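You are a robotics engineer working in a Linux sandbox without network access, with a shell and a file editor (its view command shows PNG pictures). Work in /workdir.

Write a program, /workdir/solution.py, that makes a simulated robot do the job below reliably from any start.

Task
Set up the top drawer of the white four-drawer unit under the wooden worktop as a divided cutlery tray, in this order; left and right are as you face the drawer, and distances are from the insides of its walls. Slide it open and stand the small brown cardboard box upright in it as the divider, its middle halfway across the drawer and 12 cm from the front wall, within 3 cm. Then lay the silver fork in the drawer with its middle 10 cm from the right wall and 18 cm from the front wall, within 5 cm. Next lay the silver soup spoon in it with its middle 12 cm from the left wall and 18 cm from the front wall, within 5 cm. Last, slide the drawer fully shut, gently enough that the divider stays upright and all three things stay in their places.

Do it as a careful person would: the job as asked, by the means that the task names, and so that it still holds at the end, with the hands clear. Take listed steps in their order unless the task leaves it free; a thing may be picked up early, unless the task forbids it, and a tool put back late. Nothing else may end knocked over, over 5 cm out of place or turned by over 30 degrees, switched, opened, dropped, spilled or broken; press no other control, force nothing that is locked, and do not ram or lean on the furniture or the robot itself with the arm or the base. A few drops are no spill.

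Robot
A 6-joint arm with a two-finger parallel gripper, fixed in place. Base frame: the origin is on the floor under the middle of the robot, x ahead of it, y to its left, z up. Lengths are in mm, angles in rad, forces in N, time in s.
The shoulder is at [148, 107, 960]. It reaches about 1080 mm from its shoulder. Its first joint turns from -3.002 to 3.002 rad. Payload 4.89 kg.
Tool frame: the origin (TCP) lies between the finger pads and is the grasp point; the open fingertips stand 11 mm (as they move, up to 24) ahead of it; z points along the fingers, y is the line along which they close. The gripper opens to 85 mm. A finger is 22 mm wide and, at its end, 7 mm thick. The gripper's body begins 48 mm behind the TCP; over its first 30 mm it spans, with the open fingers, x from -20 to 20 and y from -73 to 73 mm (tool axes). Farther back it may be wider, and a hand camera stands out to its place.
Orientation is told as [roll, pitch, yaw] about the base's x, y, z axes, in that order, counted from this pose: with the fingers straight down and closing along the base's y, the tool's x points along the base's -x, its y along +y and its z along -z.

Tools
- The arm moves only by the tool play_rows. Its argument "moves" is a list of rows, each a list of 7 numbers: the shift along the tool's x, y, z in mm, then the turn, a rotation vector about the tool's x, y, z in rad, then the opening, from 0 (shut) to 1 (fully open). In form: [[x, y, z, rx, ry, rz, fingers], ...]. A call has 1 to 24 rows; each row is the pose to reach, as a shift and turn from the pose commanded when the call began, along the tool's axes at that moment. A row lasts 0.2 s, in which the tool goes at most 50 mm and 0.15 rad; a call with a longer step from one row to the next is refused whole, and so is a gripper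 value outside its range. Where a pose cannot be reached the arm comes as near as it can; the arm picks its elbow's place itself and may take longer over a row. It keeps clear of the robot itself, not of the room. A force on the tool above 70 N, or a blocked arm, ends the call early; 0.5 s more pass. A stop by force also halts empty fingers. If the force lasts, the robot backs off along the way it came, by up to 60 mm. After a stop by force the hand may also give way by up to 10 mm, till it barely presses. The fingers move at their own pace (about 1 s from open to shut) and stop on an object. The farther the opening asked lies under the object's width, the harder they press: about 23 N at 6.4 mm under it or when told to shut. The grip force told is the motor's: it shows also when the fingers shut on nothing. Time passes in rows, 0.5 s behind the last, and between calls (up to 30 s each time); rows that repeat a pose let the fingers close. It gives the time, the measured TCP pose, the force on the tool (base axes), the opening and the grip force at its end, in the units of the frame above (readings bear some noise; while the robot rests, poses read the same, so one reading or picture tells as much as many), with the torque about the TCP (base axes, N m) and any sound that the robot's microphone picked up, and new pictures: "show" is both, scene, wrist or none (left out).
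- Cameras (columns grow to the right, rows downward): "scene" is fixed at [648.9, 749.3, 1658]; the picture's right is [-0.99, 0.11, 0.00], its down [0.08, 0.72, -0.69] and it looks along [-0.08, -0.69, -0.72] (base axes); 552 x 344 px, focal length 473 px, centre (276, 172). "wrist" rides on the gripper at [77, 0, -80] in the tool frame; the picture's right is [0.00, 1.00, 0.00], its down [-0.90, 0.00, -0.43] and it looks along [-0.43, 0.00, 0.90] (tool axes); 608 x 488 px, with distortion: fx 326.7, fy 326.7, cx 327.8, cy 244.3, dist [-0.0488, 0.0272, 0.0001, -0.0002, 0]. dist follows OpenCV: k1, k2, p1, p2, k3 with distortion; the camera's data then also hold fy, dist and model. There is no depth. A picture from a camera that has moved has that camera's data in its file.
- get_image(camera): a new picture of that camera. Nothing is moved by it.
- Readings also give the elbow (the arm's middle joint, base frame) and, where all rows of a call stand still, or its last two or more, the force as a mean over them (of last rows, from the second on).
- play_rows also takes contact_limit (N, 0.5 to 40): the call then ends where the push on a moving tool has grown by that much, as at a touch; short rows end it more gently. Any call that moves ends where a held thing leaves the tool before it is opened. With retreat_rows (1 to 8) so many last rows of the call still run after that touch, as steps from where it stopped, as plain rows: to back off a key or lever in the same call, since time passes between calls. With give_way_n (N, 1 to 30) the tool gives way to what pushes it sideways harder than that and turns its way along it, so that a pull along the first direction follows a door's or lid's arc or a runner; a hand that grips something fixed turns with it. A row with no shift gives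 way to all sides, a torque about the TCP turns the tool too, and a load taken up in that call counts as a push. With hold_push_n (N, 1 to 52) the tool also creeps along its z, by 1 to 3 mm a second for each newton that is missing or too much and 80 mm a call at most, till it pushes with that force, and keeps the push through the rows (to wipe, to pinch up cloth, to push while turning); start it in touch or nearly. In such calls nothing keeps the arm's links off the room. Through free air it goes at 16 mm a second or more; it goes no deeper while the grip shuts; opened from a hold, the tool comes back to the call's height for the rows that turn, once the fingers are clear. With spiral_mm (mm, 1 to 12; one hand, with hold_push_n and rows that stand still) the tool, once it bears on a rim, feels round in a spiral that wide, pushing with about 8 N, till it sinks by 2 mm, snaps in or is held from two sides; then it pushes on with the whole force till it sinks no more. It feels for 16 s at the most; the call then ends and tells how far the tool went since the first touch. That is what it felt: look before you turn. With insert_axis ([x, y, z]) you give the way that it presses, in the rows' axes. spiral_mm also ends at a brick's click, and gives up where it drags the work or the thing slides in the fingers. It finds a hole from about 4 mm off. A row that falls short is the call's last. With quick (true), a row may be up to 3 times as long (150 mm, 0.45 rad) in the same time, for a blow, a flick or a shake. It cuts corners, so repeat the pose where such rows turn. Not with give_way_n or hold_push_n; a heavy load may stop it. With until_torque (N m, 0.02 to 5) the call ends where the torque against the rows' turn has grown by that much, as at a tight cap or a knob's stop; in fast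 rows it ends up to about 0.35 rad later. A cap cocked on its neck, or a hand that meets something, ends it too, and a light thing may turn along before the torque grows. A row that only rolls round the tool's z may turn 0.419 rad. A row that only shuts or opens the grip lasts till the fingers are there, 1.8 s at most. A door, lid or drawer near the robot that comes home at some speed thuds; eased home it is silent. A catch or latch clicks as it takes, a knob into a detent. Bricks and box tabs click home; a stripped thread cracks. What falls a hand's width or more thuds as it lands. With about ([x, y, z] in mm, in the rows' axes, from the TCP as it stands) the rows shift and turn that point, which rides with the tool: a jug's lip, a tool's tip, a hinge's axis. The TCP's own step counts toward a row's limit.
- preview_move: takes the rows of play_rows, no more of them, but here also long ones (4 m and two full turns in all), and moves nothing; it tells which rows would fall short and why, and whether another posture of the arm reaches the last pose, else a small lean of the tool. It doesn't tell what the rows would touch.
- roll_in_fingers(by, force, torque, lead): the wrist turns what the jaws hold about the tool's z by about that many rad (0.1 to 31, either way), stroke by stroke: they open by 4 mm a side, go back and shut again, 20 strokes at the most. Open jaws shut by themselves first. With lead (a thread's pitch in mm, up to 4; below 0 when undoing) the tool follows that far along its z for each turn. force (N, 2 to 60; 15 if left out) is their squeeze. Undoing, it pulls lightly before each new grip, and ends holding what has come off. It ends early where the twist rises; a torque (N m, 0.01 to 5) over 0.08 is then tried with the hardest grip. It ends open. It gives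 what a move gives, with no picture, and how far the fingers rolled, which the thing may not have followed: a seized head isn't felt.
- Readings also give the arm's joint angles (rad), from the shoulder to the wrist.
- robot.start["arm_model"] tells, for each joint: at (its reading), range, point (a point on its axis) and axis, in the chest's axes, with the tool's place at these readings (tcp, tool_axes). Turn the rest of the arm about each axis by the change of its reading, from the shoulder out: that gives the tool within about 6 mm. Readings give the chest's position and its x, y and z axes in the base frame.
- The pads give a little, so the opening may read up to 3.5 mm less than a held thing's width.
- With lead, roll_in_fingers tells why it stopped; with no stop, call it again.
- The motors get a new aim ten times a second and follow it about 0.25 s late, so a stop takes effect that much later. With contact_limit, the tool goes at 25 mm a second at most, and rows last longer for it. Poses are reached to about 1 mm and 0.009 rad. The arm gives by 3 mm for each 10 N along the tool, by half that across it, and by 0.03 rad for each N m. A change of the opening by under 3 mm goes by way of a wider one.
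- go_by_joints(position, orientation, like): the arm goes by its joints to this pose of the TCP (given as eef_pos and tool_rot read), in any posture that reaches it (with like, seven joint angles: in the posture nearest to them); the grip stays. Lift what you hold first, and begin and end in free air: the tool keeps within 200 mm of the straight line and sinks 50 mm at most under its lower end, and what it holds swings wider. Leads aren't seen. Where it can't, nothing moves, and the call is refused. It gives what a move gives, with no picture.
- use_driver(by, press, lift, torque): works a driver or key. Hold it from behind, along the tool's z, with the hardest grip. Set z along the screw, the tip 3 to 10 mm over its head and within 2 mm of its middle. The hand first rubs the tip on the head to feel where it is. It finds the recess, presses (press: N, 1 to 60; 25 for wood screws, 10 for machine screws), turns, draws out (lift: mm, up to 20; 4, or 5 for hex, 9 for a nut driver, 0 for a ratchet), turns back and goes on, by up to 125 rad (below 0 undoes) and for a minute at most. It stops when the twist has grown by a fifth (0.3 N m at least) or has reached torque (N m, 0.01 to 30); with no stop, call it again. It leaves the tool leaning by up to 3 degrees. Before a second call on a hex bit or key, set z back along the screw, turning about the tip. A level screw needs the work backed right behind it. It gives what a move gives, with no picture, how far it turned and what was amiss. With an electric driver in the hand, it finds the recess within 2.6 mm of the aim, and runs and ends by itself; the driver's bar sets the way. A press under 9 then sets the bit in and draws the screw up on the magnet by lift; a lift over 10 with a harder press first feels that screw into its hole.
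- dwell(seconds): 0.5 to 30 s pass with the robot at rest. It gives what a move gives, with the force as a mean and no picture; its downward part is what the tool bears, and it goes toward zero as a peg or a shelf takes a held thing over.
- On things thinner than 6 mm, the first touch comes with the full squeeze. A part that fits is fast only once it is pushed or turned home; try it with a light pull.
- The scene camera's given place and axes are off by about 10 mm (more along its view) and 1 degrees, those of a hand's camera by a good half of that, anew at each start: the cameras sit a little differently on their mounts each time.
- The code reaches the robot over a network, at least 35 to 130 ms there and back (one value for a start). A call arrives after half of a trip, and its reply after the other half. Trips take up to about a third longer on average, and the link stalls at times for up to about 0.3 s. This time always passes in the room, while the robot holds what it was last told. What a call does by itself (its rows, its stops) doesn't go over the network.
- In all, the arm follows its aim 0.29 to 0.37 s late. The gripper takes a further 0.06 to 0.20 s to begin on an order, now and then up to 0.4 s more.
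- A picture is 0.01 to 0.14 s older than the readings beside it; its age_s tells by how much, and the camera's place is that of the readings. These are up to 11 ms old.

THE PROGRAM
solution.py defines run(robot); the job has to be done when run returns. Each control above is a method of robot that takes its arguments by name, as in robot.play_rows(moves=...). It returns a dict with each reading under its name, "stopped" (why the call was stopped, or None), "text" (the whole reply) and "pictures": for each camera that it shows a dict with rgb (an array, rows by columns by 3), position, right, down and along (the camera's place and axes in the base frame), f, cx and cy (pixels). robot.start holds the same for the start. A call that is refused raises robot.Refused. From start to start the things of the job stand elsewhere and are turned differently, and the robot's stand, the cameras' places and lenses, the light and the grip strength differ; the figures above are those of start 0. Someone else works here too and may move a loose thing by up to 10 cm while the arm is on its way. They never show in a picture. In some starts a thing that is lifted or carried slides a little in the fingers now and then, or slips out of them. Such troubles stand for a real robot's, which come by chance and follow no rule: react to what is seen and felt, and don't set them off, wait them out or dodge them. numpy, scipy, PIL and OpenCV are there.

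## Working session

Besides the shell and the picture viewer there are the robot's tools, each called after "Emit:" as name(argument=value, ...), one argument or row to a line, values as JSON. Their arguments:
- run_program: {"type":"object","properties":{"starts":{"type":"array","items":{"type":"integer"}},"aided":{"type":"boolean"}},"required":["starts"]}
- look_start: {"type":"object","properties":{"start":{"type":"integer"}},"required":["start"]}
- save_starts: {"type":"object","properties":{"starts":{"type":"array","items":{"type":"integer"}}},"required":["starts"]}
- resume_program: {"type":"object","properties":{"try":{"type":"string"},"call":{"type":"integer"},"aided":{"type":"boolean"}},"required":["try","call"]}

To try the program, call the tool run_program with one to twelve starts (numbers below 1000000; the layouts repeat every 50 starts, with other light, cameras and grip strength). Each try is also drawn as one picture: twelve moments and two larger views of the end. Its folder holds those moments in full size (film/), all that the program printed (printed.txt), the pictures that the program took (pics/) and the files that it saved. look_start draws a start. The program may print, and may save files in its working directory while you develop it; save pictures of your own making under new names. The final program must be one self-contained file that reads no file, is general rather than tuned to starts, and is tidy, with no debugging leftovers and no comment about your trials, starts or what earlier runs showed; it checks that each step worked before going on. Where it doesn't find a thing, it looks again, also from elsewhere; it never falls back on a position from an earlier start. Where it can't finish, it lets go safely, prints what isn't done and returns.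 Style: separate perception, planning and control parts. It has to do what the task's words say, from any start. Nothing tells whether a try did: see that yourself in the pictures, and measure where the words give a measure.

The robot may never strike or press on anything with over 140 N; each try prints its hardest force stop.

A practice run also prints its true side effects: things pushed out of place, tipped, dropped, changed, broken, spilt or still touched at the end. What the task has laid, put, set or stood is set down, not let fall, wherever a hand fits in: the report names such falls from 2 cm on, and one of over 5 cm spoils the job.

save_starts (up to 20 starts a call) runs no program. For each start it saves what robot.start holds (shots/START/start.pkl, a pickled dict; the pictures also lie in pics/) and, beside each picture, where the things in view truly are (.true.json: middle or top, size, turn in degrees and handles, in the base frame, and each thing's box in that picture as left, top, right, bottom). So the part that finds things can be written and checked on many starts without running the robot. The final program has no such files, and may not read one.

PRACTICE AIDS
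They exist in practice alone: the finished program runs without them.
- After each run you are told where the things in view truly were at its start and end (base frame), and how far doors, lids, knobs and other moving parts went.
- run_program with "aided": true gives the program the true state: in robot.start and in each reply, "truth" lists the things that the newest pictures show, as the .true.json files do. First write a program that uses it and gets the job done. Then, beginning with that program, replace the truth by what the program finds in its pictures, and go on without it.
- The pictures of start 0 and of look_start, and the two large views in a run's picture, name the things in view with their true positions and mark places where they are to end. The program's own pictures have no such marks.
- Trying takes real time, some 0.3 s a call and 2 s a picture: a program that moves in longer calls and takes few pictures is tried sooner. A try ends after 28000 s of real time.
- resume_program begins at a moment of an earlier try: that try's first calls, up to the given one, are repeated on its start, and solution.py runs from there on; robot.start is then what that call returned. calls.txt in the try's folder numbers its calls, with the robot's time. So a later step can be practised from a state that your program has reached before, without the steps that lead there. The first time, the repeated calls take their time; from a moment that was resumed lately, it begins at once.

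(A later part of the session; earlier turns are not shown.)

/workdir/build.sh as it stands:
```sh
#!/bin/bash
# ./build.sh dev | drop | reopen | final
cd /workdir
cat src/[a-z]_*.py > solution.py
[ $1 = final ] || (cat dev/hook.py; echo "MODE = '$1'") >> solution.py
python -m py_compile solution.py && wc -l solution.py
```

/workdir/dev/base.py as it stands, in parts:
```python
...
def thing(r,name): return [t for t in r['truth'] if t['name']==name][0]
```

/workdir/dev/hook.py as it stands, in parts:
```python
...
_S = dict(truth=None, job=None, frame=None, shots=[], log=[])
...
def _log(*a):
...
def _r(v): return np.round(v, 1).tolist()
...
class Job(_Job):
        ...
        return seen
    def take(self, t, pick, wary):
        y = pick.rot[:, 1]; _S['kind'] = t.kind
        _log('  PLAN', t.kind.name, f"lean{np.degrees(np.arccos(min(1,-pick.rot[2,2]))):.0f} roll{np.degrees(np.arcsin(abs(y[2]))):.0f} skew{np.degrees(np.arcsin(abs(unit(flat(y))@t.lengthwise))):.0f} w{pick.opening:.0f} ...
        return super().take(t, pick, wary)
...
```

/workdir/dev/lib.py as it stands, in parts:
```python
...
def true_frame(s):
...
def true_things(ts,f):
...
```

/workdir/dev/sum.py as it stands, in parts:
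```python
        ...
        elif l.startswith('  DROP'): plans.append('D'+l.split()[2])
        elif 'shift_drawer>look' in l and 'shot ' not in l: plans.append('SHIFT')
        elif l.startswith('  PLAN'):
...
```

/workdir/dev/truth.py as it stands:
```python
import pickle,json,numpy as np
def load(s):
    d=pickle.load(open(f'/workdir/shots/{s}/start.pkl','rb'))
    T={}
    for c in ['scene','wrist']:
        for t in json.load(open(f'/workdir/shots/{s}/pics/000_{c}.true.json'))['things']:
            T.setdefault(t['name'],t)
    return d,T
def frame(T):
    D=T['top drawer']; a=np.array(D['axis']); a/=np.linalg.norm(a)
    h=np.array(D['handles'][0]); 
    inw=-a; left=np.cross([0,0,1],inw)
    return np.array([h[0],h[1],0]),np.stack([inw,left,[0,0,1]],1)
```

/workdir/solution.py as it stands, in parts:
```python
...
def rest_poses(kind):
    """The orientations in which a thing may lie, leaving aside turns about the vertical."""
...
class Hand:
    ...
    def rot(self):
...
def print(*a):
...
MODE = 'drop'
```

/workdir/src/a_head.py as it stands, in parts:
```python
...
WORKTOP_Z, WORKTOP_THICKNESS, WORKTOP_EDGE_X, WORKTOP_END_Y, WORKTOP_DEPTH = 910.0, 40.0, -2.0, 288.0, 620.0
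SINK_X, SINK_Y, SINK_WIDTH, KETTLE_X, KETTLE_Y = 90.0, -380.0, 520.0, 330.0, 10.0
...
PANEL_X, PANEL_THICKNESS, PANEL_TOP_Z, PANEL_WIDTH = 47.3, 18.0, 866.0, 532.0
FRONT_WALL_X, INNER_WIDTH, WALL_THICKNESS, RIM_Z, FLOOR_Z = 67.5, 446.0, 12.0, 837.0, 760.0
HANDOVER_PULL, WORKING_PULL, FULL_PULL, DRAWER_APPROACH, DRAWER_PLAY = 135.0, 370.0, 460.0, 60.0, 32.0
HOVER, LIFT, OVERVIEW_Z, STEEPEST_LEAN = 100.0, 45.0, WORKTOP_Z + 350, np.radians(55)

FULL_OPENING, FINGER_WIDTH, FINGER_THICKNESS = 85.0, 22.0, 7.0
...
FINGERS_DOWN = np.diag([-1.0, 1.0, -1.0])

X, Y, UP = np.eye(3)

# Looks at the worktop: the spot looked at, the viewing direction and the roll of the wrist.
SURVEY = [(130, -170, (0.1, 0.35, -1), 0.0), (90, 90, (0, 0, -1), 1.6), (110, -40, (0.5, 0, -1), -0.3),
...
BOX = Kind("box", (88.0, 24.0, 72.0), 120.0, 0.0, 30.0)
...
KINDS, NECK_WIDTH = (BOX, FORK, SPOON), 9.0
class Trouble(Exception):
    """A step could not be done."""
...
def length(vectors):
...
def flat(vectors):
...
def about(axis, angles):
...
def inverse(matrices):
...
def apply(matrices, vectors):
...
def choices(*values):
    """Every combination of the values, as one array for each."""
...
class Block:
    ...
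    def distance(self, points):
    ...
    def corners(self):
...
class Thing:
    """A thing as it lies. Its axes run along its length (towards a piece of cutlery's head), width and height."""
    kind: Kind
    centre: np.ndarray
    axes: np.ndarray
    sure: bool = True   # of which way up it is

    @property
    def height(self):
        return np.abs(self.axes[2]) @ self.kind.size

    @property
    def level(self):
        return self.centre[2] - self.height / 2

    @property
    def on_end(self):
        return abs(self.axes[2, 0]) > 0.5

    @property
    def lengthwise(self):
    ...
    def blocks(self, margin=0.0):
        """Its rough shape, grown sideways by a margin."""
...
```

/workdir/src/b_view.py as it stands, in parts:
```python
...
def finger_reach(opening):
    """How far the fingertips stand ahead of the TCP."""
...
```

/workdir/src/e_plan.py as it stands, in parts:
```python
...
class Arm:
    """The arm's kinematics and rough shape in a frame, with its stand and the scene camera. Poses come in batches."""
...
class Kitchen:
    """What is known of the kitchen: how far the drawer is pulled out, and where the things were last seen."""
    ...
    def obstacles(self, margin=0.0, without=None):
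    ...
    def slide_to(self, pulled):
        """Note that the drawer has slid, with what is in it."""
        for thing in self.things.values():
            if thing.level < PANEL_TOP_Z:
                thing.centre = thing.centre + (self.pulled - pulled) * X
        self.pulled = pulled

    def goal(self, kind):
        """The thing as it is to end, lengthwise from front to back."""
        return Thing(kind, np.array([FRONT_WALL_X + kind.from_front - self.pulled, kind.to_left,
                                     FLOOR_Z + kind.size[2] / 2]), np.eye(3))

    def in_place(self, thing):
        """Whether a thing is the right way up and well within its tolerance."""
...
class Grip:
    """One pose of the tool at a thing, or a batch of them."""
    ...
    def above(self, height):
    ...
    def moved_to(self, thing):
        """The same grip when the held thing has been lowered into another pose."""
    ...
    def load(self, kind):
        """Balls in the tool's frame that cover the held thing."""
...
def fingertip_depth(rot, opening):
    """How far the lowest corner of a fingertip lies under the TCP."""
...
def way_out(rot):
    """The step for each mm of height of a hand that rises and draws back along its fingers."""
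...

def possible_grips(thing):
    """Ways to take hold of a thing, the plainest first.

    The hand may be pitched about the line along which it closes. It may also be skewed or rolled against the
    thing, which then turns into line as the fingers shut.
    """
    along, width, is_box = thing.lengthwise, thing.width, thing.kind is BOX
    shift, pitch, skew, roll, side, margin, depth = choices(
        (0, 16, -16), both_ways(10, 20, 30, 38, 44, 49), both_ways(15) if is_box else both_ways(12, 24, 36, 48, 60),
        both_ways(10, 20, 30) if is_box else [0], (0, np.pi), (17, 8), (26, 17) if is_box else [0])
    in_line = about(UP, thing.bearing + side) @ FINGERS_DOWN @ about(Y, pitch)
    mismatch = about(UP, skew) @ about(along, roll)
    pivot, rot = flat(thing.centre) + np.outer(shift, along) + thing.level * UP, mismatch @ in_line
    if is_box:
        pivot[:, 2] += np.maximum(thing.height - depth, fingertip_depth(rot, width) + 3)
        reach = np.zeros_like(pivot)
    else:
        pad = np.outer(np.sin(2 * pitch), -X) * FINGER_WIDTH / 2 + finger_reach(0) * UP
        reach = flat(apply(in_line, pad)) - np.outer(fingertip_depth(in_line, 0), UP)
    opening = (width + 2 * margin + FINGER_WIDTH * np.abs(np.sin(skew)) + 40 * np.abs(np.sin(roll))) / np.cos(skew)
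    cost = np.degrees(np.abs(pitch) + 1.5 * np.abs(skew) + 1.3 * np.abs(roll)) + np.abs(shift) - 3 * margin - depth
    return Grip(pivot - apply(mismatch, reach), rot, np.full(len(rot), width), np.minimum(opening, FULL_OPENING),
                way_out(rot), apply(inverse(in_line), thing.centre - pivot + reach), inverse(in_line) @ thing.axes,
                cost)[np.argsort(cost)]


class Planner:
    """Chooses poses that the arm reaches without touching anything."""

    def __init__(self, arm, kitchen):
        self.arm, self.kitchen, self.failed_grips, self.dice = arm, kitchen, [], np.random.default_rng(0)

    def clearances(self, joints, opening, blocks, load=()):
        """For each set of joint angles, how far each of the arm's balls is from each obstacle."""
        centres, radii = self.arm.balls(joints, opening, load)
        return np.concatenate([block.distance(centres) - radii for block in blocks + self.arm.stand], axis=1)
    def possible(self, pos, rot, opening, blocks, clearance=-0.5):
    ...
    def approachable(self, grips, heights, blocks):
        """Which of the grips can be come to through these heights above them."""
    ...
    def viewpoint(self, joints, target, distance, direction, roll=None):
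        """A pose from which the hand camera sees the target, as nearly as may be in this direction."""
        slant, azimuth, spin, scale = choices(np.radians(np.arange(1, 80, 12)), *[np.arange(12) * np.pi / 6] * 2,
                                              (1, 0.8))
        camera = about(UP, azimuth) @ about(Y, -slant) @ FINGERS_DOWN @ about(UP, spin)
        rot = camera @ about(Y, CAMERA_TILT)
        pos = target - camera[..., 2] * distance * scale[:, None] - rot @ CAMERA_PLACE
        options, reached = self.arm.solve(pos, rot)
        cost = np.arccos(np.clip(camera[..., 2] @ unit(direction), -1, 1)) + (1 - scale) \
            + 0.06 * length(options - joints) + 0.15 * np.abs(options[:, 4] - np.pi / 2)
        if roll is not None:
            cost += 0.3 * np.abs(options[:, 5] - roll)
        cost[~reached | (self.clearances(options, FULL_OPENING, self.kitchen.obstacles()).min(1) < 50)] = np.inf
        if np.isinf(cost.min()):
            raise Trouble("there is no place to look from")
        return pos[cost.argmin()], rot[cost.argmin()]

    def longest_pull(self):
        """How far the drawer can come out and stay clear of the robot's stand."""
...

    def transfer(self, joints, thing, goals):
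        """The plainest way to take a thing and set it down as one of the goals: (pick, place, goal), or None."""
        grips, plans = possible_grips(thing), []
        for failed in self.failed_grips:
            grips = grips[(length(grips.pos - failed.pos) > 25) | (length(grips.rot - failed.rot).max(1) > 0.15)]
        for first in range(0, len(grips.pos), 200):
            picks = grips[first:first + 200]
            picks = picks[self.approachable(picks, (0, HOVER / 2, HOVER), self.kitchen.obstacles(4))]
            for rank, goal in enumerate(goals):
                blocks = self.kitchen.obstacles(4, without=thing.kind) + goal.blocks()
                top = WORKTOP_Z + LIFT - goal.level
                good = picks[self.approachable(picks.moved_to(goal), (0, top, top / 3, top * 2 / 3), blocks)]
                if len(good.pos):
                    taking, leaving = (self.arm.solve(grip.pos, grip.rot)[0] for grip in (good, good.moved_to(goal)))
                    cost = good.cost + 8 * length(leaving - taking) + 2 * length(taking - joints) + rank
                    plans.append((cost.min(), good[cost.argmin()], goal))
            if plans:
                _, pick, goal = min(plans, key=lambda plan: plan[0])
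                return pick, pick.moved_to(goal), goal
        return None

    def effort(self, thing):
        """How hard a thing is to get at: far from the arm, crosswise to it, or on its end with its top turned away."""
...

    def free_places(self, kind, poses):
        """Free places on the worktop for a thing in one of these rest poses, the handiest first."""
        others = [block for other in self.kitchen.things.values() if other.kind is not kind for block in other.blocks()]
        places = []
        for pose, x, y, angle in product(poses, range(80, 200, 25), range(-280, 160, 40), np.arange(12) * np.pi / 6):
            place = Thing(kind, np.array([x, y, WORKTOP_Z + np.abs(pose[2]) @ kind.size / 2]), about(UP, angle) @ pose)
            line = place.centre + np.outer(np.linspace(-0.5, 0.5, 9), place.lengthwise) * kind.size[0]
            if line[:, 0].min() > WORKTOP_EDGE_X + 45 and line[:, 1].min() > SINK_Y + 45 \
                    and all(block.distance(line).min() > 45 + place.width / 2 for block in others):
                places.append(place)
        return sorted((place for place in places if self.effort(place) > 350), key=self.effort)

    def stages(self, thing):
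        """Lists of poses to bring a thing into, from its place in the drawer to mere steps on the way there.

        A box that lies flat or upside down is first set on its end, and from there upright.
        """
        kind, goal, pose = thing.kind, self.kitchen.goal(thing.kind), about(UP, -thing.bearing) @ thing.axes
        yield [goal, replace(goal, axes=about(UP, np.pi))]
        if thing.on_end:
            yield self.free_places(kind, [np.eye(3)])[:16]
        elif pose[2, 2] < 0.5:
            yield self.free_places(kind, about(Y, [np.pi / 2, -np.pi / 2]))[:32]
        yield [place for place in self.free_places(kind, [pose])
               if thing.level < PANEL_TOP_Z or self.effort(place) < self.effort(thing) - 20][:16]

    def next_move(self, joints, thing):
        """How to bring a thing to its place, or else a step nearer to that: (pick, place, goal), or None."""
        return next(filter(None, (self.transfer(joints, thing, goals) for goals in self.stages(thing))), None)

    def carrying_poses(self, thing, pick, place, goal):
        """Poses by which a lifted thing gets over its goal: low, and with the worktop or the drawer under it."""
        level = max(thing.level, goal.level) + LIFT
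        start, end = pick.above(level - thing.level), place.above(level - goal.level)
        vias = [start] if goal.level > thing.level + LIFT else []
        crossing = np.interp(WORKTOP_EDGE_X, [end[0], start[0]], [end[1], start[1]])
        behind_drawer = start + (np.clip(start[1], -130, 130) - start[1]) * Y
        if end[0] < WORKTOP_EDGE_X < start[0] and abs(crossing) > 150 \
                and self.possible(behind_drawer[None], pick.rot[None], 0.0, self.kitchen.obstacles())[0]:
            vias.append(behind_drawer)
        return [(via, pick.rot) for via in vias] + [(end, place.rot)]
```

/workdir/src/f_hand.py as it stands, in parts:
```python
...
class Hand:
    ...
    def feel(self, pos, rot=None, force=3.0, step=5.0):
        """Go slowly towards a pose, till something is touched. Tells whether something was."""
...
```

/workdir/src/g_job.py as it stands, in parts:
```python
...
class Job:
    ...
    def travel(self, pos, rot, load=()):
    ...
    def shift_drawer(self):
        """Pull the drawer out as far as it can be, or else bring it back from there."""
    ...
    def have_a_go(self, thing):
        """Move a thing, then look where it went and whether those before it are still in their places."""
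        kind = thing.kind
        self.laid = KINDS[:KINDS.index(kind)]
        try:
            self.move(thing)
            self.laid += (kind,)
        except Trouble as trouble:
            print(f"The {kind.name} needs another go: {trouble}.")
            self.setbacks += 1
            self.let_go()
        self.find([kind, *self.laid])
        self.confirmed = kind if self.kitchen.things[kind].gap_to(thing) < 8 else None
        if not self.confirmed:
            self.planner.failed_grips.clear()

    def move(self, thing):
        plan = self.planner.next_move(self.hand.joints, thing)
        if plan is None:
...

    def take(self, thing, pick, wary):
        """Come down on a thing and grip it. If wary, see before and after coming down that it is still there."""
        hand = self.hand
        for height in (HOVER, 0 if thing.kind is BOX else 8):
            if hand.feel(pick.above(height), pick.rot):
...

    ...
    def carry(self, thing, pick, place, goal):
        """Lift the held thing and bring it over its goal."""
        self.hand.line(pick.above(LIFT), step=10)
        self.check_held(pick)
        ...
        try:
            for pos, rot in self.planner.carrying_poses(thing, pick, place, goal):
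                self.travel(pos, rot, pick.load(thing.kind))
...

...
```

```bash
cd /workdir && python - <<'E'
import re
p='src/e_plan.py'; s=open(p).read()
i=s.index('    def carrying_poses')
s=s[:i]+'''    def carrying_poses(self, pos, pick, place, goal):
        """Poses by which a lifted thing gets over its goal, with the worktop or the drawer always under it."""
        end = place.above(CARRY_Z - goal.level)
        crossing = np.interp(WORKTOP_EDGE_X, [end[0], pos[0]], [end[1], pos[1]])
        via = pos + (np.clip(pos[1], -130, 130) - pos[1]) * Y
        if end[0] < WORKTOP_EDGE_X < pos[0] and abs(crossing) > 150 \\
                and self.possible(via[None], pick.rot[None], 0.0, self.kitchen.obstacles())[0]:
            yield via, pick.rot
        yield end, place.rot


'''
s=s.replace('top = WORKTOP_Z + LIFT - goal.level','top = CARRY_Z - goal.level')
s=s.replace('''def possible_grips(thing):''','''def lifted(thing, pick):
    """Where the hand lifts a thing to: above the worktop, on a slant that brings it out from under its edge."""
    pos = pick.above(CARRY_Z - thing.level)
    if thing.in_drawer:
        under = max(block.corners()[:, 0].max() for block in thing.blocks(8)) - WORKTOP_EDGE_X
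        pos[0] = min(pos[0], pick.pos[0] - 2.2 * under)
    return pos


def possible_grips(thing):''')
s=s.replace('if thing.level < PANEL_TOP_Z:\n                thing.centre','if thing.in_drawer:\n                thing.centre').replace('if thing.level < PANEL_TOP_Z or self.effort','if thing.in_drawer or self.effort')
open(p,'w').write(s)
p='src/a_head.py'; s=open(p).read()
s=s.replace('HOVER, LIFT, OVERVIEW_Z, STEEPEST_LEAN = 100.0, 45.0, WORKTOP_Z + 350, np.radians(55)','HOVER, CARRY_Z, OVERVIEW_Z, STEEPEST_LEAN = 100.0, WORKTOP_Z + 45, WORKTOP_Z + 350, np.radians(55)')
s=s.replace('''    @property
    def on_end(self):''','''    @property
    def in_drawer(self):
        return self.level < PANEL_TOP_Z

    @property
    def on_end(self):''')
open(p,'w').write(s)
p='src/g_job.py'; s=open(p).read()
s=s.replace('self.hand.line(pick.above(LIFT), step=10)','self.hand.line(lifted(thing, pick), step=10)').replace('self.planner.carrying_poses(thing, pick, place, goal)','self.planner.carrying_poses(self.hand.pos, pick, place, goal)')
open(p,'w').write(s)
E
grep -n "LIFT" src/*.py; grep -n "def take" -A26 runs/024_start13/solution.py | sed -n 18,27p
cat > dev/p6.py <<'E'
from lib import *
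# random fallen things in the drawer: is there a plan?
import time
rs=np.random.RandomState(int(sys.argv[1])); N=int(sys.argv[2])
for n in range(N):
    s=rs.randint(50); d,T=truth.load(s); f=true_frame(s); K=Kitchen(370,true_things(T.values(),f),True); P=Planner(Arm(d,f),K); q=P.arm.rest
    kind=KINDS[rs.choice([0,0,1,2])]
    for k in KINDS[:KINDS.index(kind)]: K.things[k]=K.goal(k)
    del K.things[kind]
    while 1:
        pose=rest_poses(kind)[rs.choice([0,1,1,1,2,2,2,3])] if kind is BOX else np.eye(3)
        t=Thing(kind,np.array([rs.uniform(-300,0),rs.uniform(-220,220),FLOOR_Z+np.abs(pose[2])@kind.size/2]),about(UP,rs.uniform(0,6.3))@pose)
        c=np.concatenate([b.corners() for b in t.blocks()])
        line=t.centre+np.outer(np.linspace(-.5,.5,15),t.lengthwise)*kind.size[0]
        if c[:,0].min()>67.5-370 and np.abs(c[:,1]).max()<223 and all(b.distance(line).min()>10 for o in K.things.values() for b in o.blocks()): break
    K.things[kind]=t; t0=time.time(); r=P.next_move(q,t); out='ok' if r else 'NONE'; c0=t.centre.copy()
    if not r:
        lp=P.longest_pull(); K.slide_to(lp); out+=f' pull{lp:.0f} '+('ok' if P.next_move(q,t) else 'NONE')
    print(s,kind.name,c0.round().astype(int),round(np.degrees(t.bearing)),round(t.height),out,round(time.time()-t0),flush=True)
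E
cd dev; (timeout 500 python p6.py 1 60 > /tmp/p6a.txt &  timeout 500 python p6.py 2 60 > /tmp/p6b.txt; wait); cat /tmp/p6?.txt | wc -l; for k in box fork spoon; do echo $k $(grep -c $k <(cat /tmp/p6?.txt)); done; grep -h NONE /tmp/p6?.txt
```

```text
1443-        hand.line(pick.above(CARRY_Z - thing.level), step=10)
1444-        self.check_held(pick)
1445-
1446-    def check_held(self, grip):
1447-        """Check the fingers' opening. Cutlery may also be held by the flat of its neck, which is thin."""
1448-        if not (1.0 if grip.width == NECK_WIDTH else grip.width - 5) < self.hand.width < grip.width + 5:
1449-            raise Trouble("it isn't properly in the fingers")
1450-
1451-    def carry(self, pick, place, goal):
1452-        load, last_seen = pick.load(goal.kind), self.kitchen.things.pop(goal.kind)
120
box 55
fork 29
spoon 36
7 spoon [  -1 -144  769] 50 18 NONE pull460 ok 1
15 box [ -87 -165  772] 7 24 NONE pull460 NONE 10
18 spoon [-10  30 769] 73 18 NONE pull460 ok 1
14 spoon [-280  103  769] -81 18 NONE pull460 NONE 2
19 spoon [ -14 -124  769] 90 18 NONE pull460 ok 1
31 box [-32  34 772] 66 24 NONE pull460 ok 8
27 spoon [-250    1  769] -76 18 NONE pull430 NONE 2
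2 spoon [-124  -96  769] -2 18 NONE pull370 NONE 2
9 box [ -2 -81 772] 93 24 NONE pull460 ok 5
26 box [  -8 -113  804] 75 88 NONE pull460 ok 5
0 spoon [-190   39  769] 170 18 NONE pull460 NONE 1
45 box [ -40 -124  772] -106 24 NONE pull370 NONE 8
28 box [-27 -50 772] -58 24 NONE pull460 ok 8
```

```bash
cd /workdir && cat > dev/p7.py <<'E'
from lib import *
# things fallen or moved on the worktop: is there a chain of plans?
import time
rs=np.random.RandomState(int(sys.argv[1])); N=int(sys.argv[2])
for n in range(N):
    s=rs.randint(50); d,T=truth.load(s); f=true_frame(s); K=Kitchen(370,true_things(T.values(),f),True); P=Planner(Arm(d,f),K); q=P.arm.rest
    kind=KINDS[rs.choice([0,0,1,2])]
    for k in KINDS[:KINDS.index(kind)]: K.things[k]=K.goal(k)
    t0=K.things.pop(kind)
    while 1:
        pose=rest_poses(kind)[rs.choice([0,1,1,2,2,3])] if kind is BOX else np.eye(3)
        a=rs.uniform(0,6.3); r=rs.uniform(20,100 if pose[2,2]>.5 else 60)
        t=Thing(kind,np.array([t0.centre[0]+r*np.cos(a),t0.centre[1]+r*np.sin(a),WORKTOP_Z+np.abs(pose[2])@kind.size/2]),about(UP,t0.bearing+rs.normal(0,.5))@pose)
        line=t.centre+np.outer(np.linspace(-.5,.5,15),t.lengthwise)*kind.size[0]
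        if t.centre[0]>30 and -370<t.centre[1]<260 and all(b.distance(line).min()>t.width/2+5 for o in K.things.values() for b in o.blocks()): break
    K.things[kind]=t; t1=time.time(); out=[]; c0=t.centre.copy(); b0=t.bearing; h0=t.height; e0=length(flat(t.centre-P.arm.shoulder))
    for i in range(6):
        r=P.next_move(q,K.things[kind])
        if not r: out.append('NONE'); break
        K.things[kind]=r[2]; out.append('ok')
        if K.in_place(r[2]): break
    else: out.append('NONE-long')
    print(s,kind.name,c0.round().astype(int),round(np.degrees(b0)),round(h0),'r',round(e0),*out,round(time.time()-t1),flush=True)
E
cd dev; (timeout 560 python p7.py 1 80 > /tmp/p7a.txt &  timeout 560 python p7.py 2 80 > /tmp/p7b.txt; wait); cat /tmp/p7?.txt | wc -l; for k in box fork spoon; do echo $k $(grep -c $k <(cat /tmp/p7?.txt)); done; grep -h NONE /tmp/p7?.txt
```

```text
160
box 80
fork 44
spoon 36
16 box [ 150 -149  922] -103 24 r 931 NONE 4
14 box [214 -89 922] -102 24 r 1034 NONE 4
13 box [ 200 -111  922] -101 24 r 962 NONE 3
11 box [  61 -159  922] -84 24 r 782 NONE 6
11 box [  89 -223  922] -102 24 r 798 NONE 4
12 fork [212   5 921] -74 22 r 1061 NONE 0
12 box [129 -84 922] -101 24 r 960 NONE 3
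16 box [ 190 -155  922] -94 24 r 971 NONE 3
16 box [ 172 -162  922] -91 24 r 956 NONE 4
16 box [ 215 -132  922] -124 24 r 991 NONE 3
30 fork [219  36 921] -126 22 r 1097 NONE 1
5 spoon [ 318 -201  919] 75 18 r 1072 NONE 1
11 box [  45 -195  922] -108 24 r 759 NONE 5
```

```bash
cd /workdir && python - <<'E'
p='src/e_plan.py'; s=open(p).read()
s=s.replace('''    def goal(self, kind):
        """The thing as it is to end''','''    def room_round(self, thing):
        """How far a thing is from the others, and its middle line from the rim of the surface that it lies on."""
        line = thing.centre + np.outer(np.linspace(-0.5, 0.5, 9), thing.lengthwise) * thing.kind.size[0]
        x, y, _ = line.T
        rims = [x - FRONT_WALL_X + self.pulled, INNER_WIDTH / 2 - np.abs(y)] if thing.in_drawer \\
            else [x - WORKTOP_EDGE_X, y - SINK_Y, WORKTOP_END_Y - y]
        return np.min(rims + [block.distance(line) - thing.width / 2 for other in self.things.values()
                              if other.kind is not thing.kind for block in other.blocks()])

    def goal(self, kind):
        """The thing as it is to end''')
s=s.replace('''class Planner:
''','''def possible_presses(thing):
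    """Ways to press on a thing's top with the shut fingertips, the plainest first."""
    shift, lean, azimuth, spin = choices((0, 25, -25) if thing.kind is BOX else (0, 30, -30, 60, -60),
                                         np.radians([1, 20, 35, 48]), np.arange(12) * np.pi / 6, (0, np.pi))
    rot = about(UP, azimuth) @ about(Y, lean) @ FINGERS_DOWN @ about(UP, spin)
    pad = np.outer(np.cos(spin), X) * FINGER_WIDTH / 2 + finger_reach(0) * UP
    pos = thing.centre + np.outer(shift, thing.lengthwise) + (thing.height / 2 + 2) * UP - apply(rot, pad)
    cost = np.degrees(lean) + np.abs(shift)
    return Grip(pos, rot, 0 * cost, 0 * cost, way_out(rot), apply(inverse(rot), thing.centre - pos),
                inverse(rot) @ thing.axes, cost)[np.argsort(cost)]


class Planner:
''')
s=s.replace('''    def transfer(self, joints, thing, goals):
        """The plainest way to take a thing and set it down as one of the goals: (pick, place, goal), or None."""
        grips, plans = possible_grips(thing), []
''','''    def transfer(self, joints, grips, goals):
        """The plainest of the grips by which a thing can be left as one of the goals: (pick, place, goal), or None."""
        plans = []
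''').replace("without=thing.kind) + goal.blocks()","without=goal.kind) + goal.blocks()")
i=s.index('        others = [block for other in self.kitchen.things.values() if other.kind is not kind'); j=s.index('    def stages')
s=s[:i]+'''        places = [Thing(kind, np.array([x, y, WORKTOP_Z + np.abs(pose[2]) @ kind.size / 2]), about(UP, angle) @ pose)
                  for pose, x, y, angle in product(poses, range(80, 200, 25), range(-280, 160, 40), CLOCK)]
        return sorted((place for place in places if self.kitchen.room_round(place) > 45 and self.effort(place) > 350),
                      key=self.effort)

'''+s[j:]
s=s.replace('''        return next(filter(None, (self.transfer(joints, thing, goals) for goals in self.stages(thing))), None)
''','''        grips = possible_grips(thing)
        return next(filter(None, (self.transfer(joints, grips, goals) for goals in self.stages(thing))), None)

    def drag(self, joints, thing):
        """How to drag a thing a little way, to where it is easier to grip: (press, release, goal), or None."""
        def ease(goal):
            blocks = self.kitchen.obstacles(4, without=thing.kind) + goal.blocks()
            return 25 * np.sqrt(self.approachable(possible_grips(goal), (0, HOVER), blocks).sum()) - self.effort(goal)

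        goals = [replace(thing, centre=thing.centre + shift) for shift in about(UP, CLOCK) @ X * 55]
        goals = [goal for goal in goals if self.kitchen.room_round(goal) > min(self.kitchen.room_round(thing), 30)]
        return self.transfer(joints, possible_presses(thing), sorted(goals, key=ease, reverse=True)[:2])
''')
s=s.replace("np.radians(np.arange(1, 80, 12)), *[np.arange(12) * np.pi / 6] * 2,\n                                              (1, 0.8))","np.radians(np.arange(1, 80, 12)), CLOCK, CLOCK, (1, 0.8))")
s=s.replace("np.radians([1, 20, 35, 48]), np.arange(12) * np.pi / 6, (0, np.pi))","np.radians([1, 20, 35, 48]), CLOCK, (0, np.pi))")
open(p,'w').write(s)
p='src/a_head.py'; s=open(p).read()
s=s.replace("X, Y, UP = np.eye(3)\n","X, Y, UP = np.eye(3)\nCLOCK = np.arange(12) * np.pi / 6\n")
open(p,'w').write(s)
E
grep -n "pi / 6" src/*.py
cat > /tmp/t.py <<'E'
import sys; sys.path.insert(0,'/workdir/dev')
from lib import *
t=Thing(BOX,np.array([0,0,772.]),about(X,np.pi/2)); g=possible_presses(t)
print(np.abs(g.pos[:,2]-fingertip_depth(g.rot,0)-784).max(), np.unique((g.pos[:,2]-fingertip_depth(g.rot,0)-784).round(1)))
E
python /tmp/t.py
```

```text
src/a_head.py:34:CLOCK = np.arange(12) * np.pi / 6
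14.349186160502768 [-14.3 -10.6  -5.5   1.6]
```

```bash
cd /workdir && sed -i 's/pad = np.outer(np.cos(spin), X) \* FINGER_WIDTH/pad = np.outer(np.cos(spin), -X) * FINGER_WIDTH/' src/e_plan.py && python /tmp/t.py && python - <<'E'
import re
for n in ('p6','p7'):
    s=open(f'dev/{n}.py').read()
    i=s.index("    K.things[kind]=t;")
    s=s[:i]+'''    K.things[kind]=t; t1=time.time(); out=[]; c0=t.centre.copy(); b0=t.bearing; h0=t.height; e0=length(flat(t.centre-P.arm.shoulder))
    if len(sys.argv)>3 and not any(l.startswith(f"{s} {kind.name} {c0.round().astype(int)}") and 'NONE' in l for l in open(sys.argv[3])): continue
    for i in range(8):
        r=P.next_move(q,K.things[kind])
        if not r:
            r=P.drag(q,K.things[kind])
            if not r: out.append('NONE'); break
            out.append(f'drag{(r[2].centre-K.things[kind].centre)[:2].round().astype(int)}l{np.degrees(np.arccos(-r[0].rot[2,2])):.0f}')
        else: out.append('ok')
        K.things[kind]=r[2]
        if K.in_place(r[2]): break
    else: out.append('NONE-long')
    print(s,kind.name,c0.round().astype(int),round(np.degrees(b0)),round(h0),'r',round(e0),*out,round(time.time()-t1),flush=True)
'''
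    open(f'dev/{n}.py','w').write(s)
E
cd dev; (timeout 560 python p7.py 1 80 /tmp/p7a.txt; timeout 560 python p6.py 1 60 /tmp/p6a.txt) > /tmp/o1 2>&1 &  (timeout 560 python p7.py 2 80 /tmp/p7b.txt; timeout 560 python p6.py 2 60 /tmp/p6b.txt) >/tmp/o2 2>&1; wait; cat /tmp/o1 /tmp/o2
```

```text
2.0 [2.]
16 box [ 150 -149  922] -103 24 r 931 drag[ 0 55]l20 drag[-28 -48]l20 ok ok ok 39
14 box [214 -89 922] -102 24 r 1034 drag[ 28 -48]l48 drag[ 0 55]l48 drag[ 0 55]l48 drag[-28  48]l48 drag[-28  48]l48 drag[-28  48]l48 drag[-48  28]l35 ok NONE-long 96
13 box [ 200 -111  922] -101 24 r 962 drag[  0 -55]l35 drag[  0 -55]l35 drag[-28 -48]l35 drag[-55   0]l35 drag[ 48 -28]l20 drag[28 48]l35 drag[-28 -48]l35 drag[28 48]l35 NONE-long 104
11 box [  61 -159  922] -84 24 r 782 drag[-27  48]l1 drag[ 0 55]l1 ok ok 44
11 box [  89 -223  922] -102 24 r 798 drag[-48  28]l1 drag[ 0 55]l1 drag[ 0 55]l1 drag[ 0 55]l1 ok ok 66
12 fork [212   5 921] -74 22 r 1061 drag[-48 -27]l48 ok ok 5
12 box [129 -84 922] -101 24 r 960 drag[-55   0]l35 ok ok ok 15
7 spoon [  -1 -144  769] 50 18 r 699 NONE 1
15 box [ -87 -165  772] 7 24 r 635 drag[-27  48]l1 ok ok ok 26
18 spoon [-10  30 769] 73 18 r 807 drag[-55   0]l35 ok 5
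14 spoon [-280  103  769] -81 18 r 627 drag[ 28 -48]l1 ok 2
19 spoon [ -14 -124  769] 90 18 r 688 NONE 2
31 box [-32  34 772] 66 24 r 887 drag[-55   0]l20 ok ok ok 29
27 spoon [-250    1  769] -76 18 r 428 NONE 1
2 spoon [-124  -96  769] -2 18 r 496 drag[-48  28]l1 ok 4
16 box [ 190 -155  922] -94 24 r 971 drag[-55   0]l35 ok ok ok 26
16 box [ 172 -162  922] -91 24 r 956 drag[-55   0]l20 ok ok 18
16 box [ 215 -132  922] -124 24 r 991 drag[-48  28]l35 ok ok 26
30 fork [219  36 921] -126 22 r 1097 drag[-55   0]l48 ok ok 7
5 spoon [ 318 -201  919] 75 18 r 1072 drag[-48  28]l48 ok ok 7
11 box [  45 -195  922] -108 24 r 759 drag[ 0 55]l1 drag[ 0 55]l1 drag[ 0 55]l1 ok ok 47
9 box [ -2 -81 772] 93 24 r 769 drag[-55   0]l35 drag[-48  28]l20 ok ok 36
26 box [  -8 -113  804] 75 88 r 726 drag[-55   0]l1 ok 20
0 spoon [-190   39  769] 170 18 r 694 drag[28 48]l1 ok 4
45 box [ -40 -124  772] -106 24 r 575 drag[-48  28]l20 ok ok 19
28 box [-27 -50 772] -58 24 r 665 drag[-55   0]l20 ok ok 25
```

```bash
cd /workdir/dev && cat > /tmp/t.py <<'E'
import sys; sys.path.insert(0,'/workdir/dev')
from lib import *
for s,c,b in [(11,(61,-159),-84),(11,(45,-195),-108),(16,(150,-149),-103),(13,(100,-200),-101)]:
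    d,T=truth.load(s); f=true_frame(s); K=Kitchen(370,true_things(T.values(),f),True); P=Planner(Arm(d,f),K); q=P.arm.rest
    t=K.things[BOX]=Thing(BOX,np.array([*c,922.]),about(UP,np.radians(b))@about(X,np.pi/2))
    print(s,'shoulder',P.arm.shoulder.round(),[(k.name,v.centre.round(),round(np.degrees(v.bearing))) for k,v in K.things.items()],round(P.effort(t)))
    g=possible_grips(t); ok=P.approachable(g,(0,50,100),K.obstacles(4)); g=g[ok]
    print(' grips',ok.sum(),'pitches',np.unique(np.degrees(np.arcsin(g.rot[:,:,2]@t.lengthwise)).round(-1)))
    for goals in P.stages(t):
        print('  ',len(goals),[(x.centre[:2].astype(int).tolist(),round(np.degrees(x.bearing)),round(P.effort(x))) for x in goals[:3]])
E
python /tmp/t.py
```

```text
11 shoulder [-702. -331.  960.] [('box', array([  61., -159.,  922.]), -84), ('fork', array([167.,  -5., 921.]), -73), ('spoon', array([ 223., -188.,  919.]), -148)] 770
 grips 320 pitches [-10.   0.  10.  20.  30.  40.  50.]
   2 [([-182, 0], 0, 532), ([-182, 0], 180, 532)]
   32 [([80, -200], -120, 729), ([80, -200], -120, 729), ([105, -160], -150, 730)]
   0 []
11 shoulder [-702. -331.  960.] [('box', array([  45., -195.,  922.]), -108), ('fork', array([167.,  -5., 921.]), -73), ('spoon', array([ 223., -188.,  919.]), -148)] 712
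 grips 208 pitches [-10.   0.  10.  20.  30.  40.]
   2 [([-182, 0], 0, 532), ([-182, 0], 180, 532)]
   32 [([80, -200], -120, 729), ([80, -200], -120, 729), ([105, -160], -150, 730)]
   0 []
16 shoulder [-759.   51.  960.] [('box', array([ 150., -149.,  922.]), -103), ('fork', array([ 65., -34., 921.]), -112), ('spoon', array([  67., -269.,  919.]), 164)] 930
 grips 0 pitches []
   2 [([-182, 0], 0, 479), ([-182, 0], 180, 479)]
   32 [([105, 120], 180, 767), ([105, 120], 180, 767), ([105, 120], 150, 785)]
   16 [([155, 120], 150, 834), ([155, 120], -30, 834), ([180, -120], 0, 856)]
13 shoulder [-759.  -48.  960.] [('box', array([ 100., -200.,  922.]), -101), ('fork', array([124., -49., 921.]), -90), ('spoon', array([  31., -314.,  919.]), -103)] 871
 grips 72 pitches [-10.   0.  10.]
   2 [([-182, 0], 0, 479), ([-182, 0], 180, 479)]
   32 [([105, 120], 180, 782), ([105, 120], 180, 782), ([105, 120], -150, 786)]
   0 []
```

```bash
cd /workdir/dev && cat > /tmp/t.py <<'E'
import sys; sys.path.insert(0,'/workdir/dev')
from lib import *
for s,c,b in [(11,(61,-159),-84),(11,(45,-195),-108),(11,(89,-223),-102)]:
    d,T=truth.load(s); f=true_frame(s); K=Kitchen(370,true_things(T.values(),f),True); P=Planner(Arm(d,f),K); q=P.arm.rest
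    t=K.things[BOX]=Thing(BOX,np.array([*c,922.]),about(UP,np.radians(b))@about(X,np.pi/2))
    g=possible_grips(t); ok=P.approachable(g,(0,50,100),K.obstacles(4)); g=g[ok]
    pit=np.degrees(np.arcsin(g.rot[:,:,2]@t.lengthwise)); print(s,np.unique(pit.round(),return_counts=True))
    goals=P.free_places(BOX,about(Y,[np.pi/2,-np.pi/2])); print(len(goals))
    res=[]
    for goal in goals[:200:3]:
        m=g.moved_to(goal); lean=(m.rot[:,2,2]<-np.cos(STEEPEST_LEAN))
        res.append((lean.sum(),P.approachable(m,(0,45),K.obstacles(4,without=BOX)+goal.blocks()).sum()))
    print(' '.join(f'{a}/{b}' for a,b in res))
E
python /tmp/t.py
```

```text
11 (array([-10.,   0.,  10.,  20.,  30.,  38.,  44.,  49.]), array([56, 72, 72, 24, 24, 24, 24, 24]))
128
72/0 72/0 72/0 72/0 72/0 0/0 72/0 0/0 72/0 0/0 72/0 72/24 72/0 0/0 72/72 0/0 72/36 0/0 72/0 0/0 72/0 72/72 0/0 72/0 72/60 0/0 72/0 0/0 72/0 0/0 72/36 0/0 0/0 0/0 72/0 0/0 72/36 0/0 72/0 0/0 0/0 0/0 72/72
11 (array([-10.,   0.,  10.,  20.,  30.,  38.]), array([ 8, 72, 72, 24, 24,  8]))
128
8/0 8/0 8/0 8/0 8/0 0/0 8/0 0/0 8/0 0/0 8/0 8/0 8/0 0/0 8/8 0/0 8/4 0/0 8/0 0/0 8/0 8/8 0/0 8/0 8/4 0/0 8/0 0/0 8/0 0/0 8/4 0/0 0/0 0/0 8/0 0/0 8/4 0/0 8/0 0/0 0/0 0/0 8/8
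11 (array([-10.,   0.,  10.,  20.,  30.]), array([ 8, 32, 32,  8, 16]))
128
0/0 0/0 0/0 0/0 0/0 0/0 0/0 0/0 0/0 0/0 0/0 0/0 0/0 0/0 0/0 0/0 0/0 0/0 0/0 0/0 0/0 0/0 0/0 0/0 0/0 0/0 0/0 0/0 0/0 0/0 0/0 0/0 0/0 0/0 0/0 0/0 0/0 0/0 0/0 0/0 0/0 0/0 0/0
```

```bash
cd /workdir && python - <<'E'
p='src/e_plan.py'; s=open(p).read()
i=s.index('    def free_places'); j=s.index('    def next_move')
s=s[:i]+'''    def free_places(self, kind, poses, in_drawer=False):
        """Free places on the worktop or in the drawer for a thing in one of these rest poses, the handiest first."""
        spots = choices(FRONT_WALL_X - self.kitchen.pulled + np.array([110, 160]), (-70, 0, 70), [FLOOR_Z]) \\
            if in_drawer else choices(range(80, 200, 25), range(-280, 160, 40), [WORKTOP_Z])
        places = [Thing(kind, spot + np.abs(pose[2]) @ kind.size / 2 * UP, about(UP, angle) @ pose)
                  for pose, spot, angle in product(poses, spots.T, CLOCK)]
        return sorted((place for place in places if self.kitchen.room_round(place) > 45 and self.effort(place) > 350),
                      key=self.effort)

    def stages(self, thing):
        """Lists of poses to bring a thing into, from its place in the drawer to mere steps on the way there.

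        A box that lies flat or upside down is first set on its end, and from there upright.
        """
        kind, goal, pose = thing.kind, self.kitchen.goal(thing.kind), about(UP, -thing.bearing) @ thing.axes
        yield [goal, replace(goal, axes=about(UP, np.pi))]
        if pose[2, 2] < 0.5:
            next_poses = [np.eye(3)] if thing.on_end else about(Y, [np.pi / 2, -np.pi / 2])
            yield from (self.free_places(kind, next_poses, in_drawer)[:32] for in_drawer in (False, True))
        yield [place for place in self.free_places(kind, [pose])
               if thing.in_drawer or self.effort(place) < self.effort(thing) - 20][:16]
        if pose[2, 2] < 0.5 and not thing.in_drawer:
            yield self.free_places(kind, [pose], in_drawer=True)[:16]

'''+s[j:]
s=s.replace("choices((0, 25, -25) if thing.kind is BOX","choices((28, -28) if thing.kind is BOX")
open(p,'w').write(s)
E
cd dev; (timeout 560 python p7.py 1 80 /tmp/p7a.txt) > /tmp/o1 2>&1 &  (timeout 560 python p7.py 2 80 /tmp/p7b.txt) >/tmp/o2 2>&1; wait; cat /tmp/o1 /tmp/o2
```

```text
16 box [ 150 -149  922] -103 24 r 931 drag[ 0 55]l20 drag[-28 -48]l20 ok ok ok 48
14 box [214 -89 922] -102 24 r 1034 drag[ 28 -48]l48 drag[ 0 55]l48 drag[ 0 55]l48 drag[-28  48]l48 drag[-28  48]l48 drag[-28  48]l35 drag[-55   0]l35 ok NONE-long 100
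13 box [ 200 -111  922] -101 24 r 962 drag[  0 -55]l35 drag[  0 -55]l35 drag[-28 -48]l35 drag[-55   0]l20 ok ok ok 51
11 box [  61 -159  922] -84 24 r 782 ok ok ok 8
11 box [  89 -223  922] -102 24 r 798 ok ok ok ok 13
12 fork [212   5 921] -74 22 r 1061 drag[-48 -27]l48 ok ok 3
12 box [129 -84 922] -101 24 r 960 drag[-55   0]l20 ok ok ok 12
16 box [ 190 -155  922] -94 24 r 971 drag[-55   0]l35 ok ok ok 33
16 box [ 172 -162  922] -91 24 r 956 drag[-55   0]l20 ok ok 22
16 box [ 215 -132  922] -124 24 r 991 drag[-48  28]l35 ok ok 28
30 fork [219  36 921] -126 22 r 1097 drag[-55   0]l48 ok ok 6
5 spoon [ 318 -201  919] 75 18 r 1072 drag[-48  28]l48 ok ok 7
11 box [  45 -195  922] -108 24 r 759 ok ok ok 11
```

```bash
cd /workdir && python - <<'E'
p='src/g_job.py'; s=open(p).read()
s=s.replace('''            self.planner.failed_grips.clear()
            self.shift_drawer()
            raise Trouble("there was no way to take hold of it")
''','''            self.planner.failed_grips.clear()
            self.make_room(thing)
            raise Trouble("there was no way to take hold of it")
''')
s=s.replace('''    def take(self, thing, pick, wary):''','''    def make_room(self, thing):
        """Drag a thing that can't be gripped with the shut fingertips; now and then shift the drawer instead."""
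        hand = self.hand
        plan = self.planner.drag(hand.joints, thing) if self.setbacks % 4 != 3 else None
        if plan is None:
            return self.shift_drawer()
        press, release, _ = plan
        hand.opening = 0.0
        self.travel(press.above(HOVER), press.rot)
        if not hand.feel(press.above(8), press.rot) and hand.feel(press.pos - 26 * UP, press.rot, force=4, step=2):
            hand.feel(hand.pos + release.pos - press.pos, force=12)
        hand.line(hand.pos + HOVER * press.way, step=15)

    def take(self, thing, pick, wary):''')
open(p,'w').write(s)
p='dev/hook.py'; s=open(p).read()
s=s.replace('''    def take(self, t, pick, wary):''','''    def move(self, t):
        if MODE == 'drag' and _S.setdefault('dragged', []).count(t.kind) < 2:
            _S['dragged'].append(t.kind); self.make_room(t); raise Trouble('dragged')
        return super().move(t)
    def make_room(self, t):
        d = self.planner.drag
        def spy(j, th):
            r = d(j, th)
            if r: _log('  DRAG', t.kind.name, _r(t.centre), round(np.degrees(t.bearing)), 'by', _r(r[1].pos - r[0].pos), 'lean', round(np.degrees(np.arccos(-r[0].rot[2, 2]))), 'at', _r(r[0].pos))
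            return r
        self.planner.drag = spy
        try: return super().make_room(t)
        finally: del self.planner.drag
    def take(self, t, pick, wary):''')
open(p,'w').write(s)
s=open('dev/sum.py').read()
s=s.replace("        elif 'shift_drawer>look'","        elif l.startswith('  DRAG'): plans.append('DRAG')\n        elif 'shift_drawer>look'")
open('dev/sum.py','w').write(s)
E
./build.sh drag
```

```text
1660 solution.py
```

Emit:
run_program(
  starts=[316,314],
  aided=true,
)

```text
start 316: the program ran to its end; ended at 1 s after 1 calls; force stops 0; side effects: none; picture: runs/026_start316/film.png
truly, at the start (base frame, mm): top drawer middle [734.0, -747.0, 778.0], slid to 0.0 (shut 0.0, open 475.0); stock cube box middle [566.0, -831.0, 946.0], turned -135.0 degrees; fork middle [583.0, -643.0, 921.0], turned -157.0 degrees; soup spoon middle [418.0, -811.0, 919.0], turned 119.0 degrees
truly, at the end (base frame, mm): top drawer middle [734.0, -747.0, 778.0], slid to 0.0 (shut 0.0, open 475.0); stock cube box middle [566.0, -831.0, 946.0], turned -135.0 degrees; fork middle [583.0, -643.0, 921.0], turned -157.0 degrees; soup spoon middle [418.0, -811.0, 919.0], turned 119.0 degrees
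truly, parts that move: top drawer slides from 0 (shut) to 475 (open) mm: 0 at the start, 0 to 0 on the way, 0 at the end
Stopped: the arm fell short of a pose. Not done: finding the drawer and the things, opening the drawer, standing the box in it, laying the fork in it, laying the spoon in it, shutting the drawer.

start 314: the program ran to its end; ended at 419 s after 140 calls; force stops 0; side effects: none; picture: runs/026_start314/film.png
truly, at the start (base frame, mm): top drawer middle [641.0, 911.0, 778.0], slid to 0.0 (shut 0.0, open 475.0); stock cube box middle [675.0, 803.0, 946.0], turned -45.0 degrees; fork middle [548.0, 777.0, 921.0], turned 4.0 degrees; soup spoon middle [772.0, 704.0, 919.0], turned 2.0 degrees
truly, at the end (base frame, mm): top drawer middle [641.0, 911.0, 778.0], slid to -0.0 (shut 0.0, open 475.0)
truly, parts that move: top drawer slides from 0 (shut) to 475 (open) mm: 0 at the start, 0 to 369.5 on the way, -0 at the end; kettle switch turns from 0 (shut) to 14 (open) degrees: 0 at the start, 0 to 0 on the way, 0 at the end; second drawer slides from 0 (shut) to 475 (open) mm: 0 at the start, 0 to 0 on the way, 0 at the end; third drawer slides from 0 (shut) to 475 (open) mm: 0 at the start, 0 to 0 on the way, 0 at the end
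The cutlery tray is set up and the drawer is shut.
```

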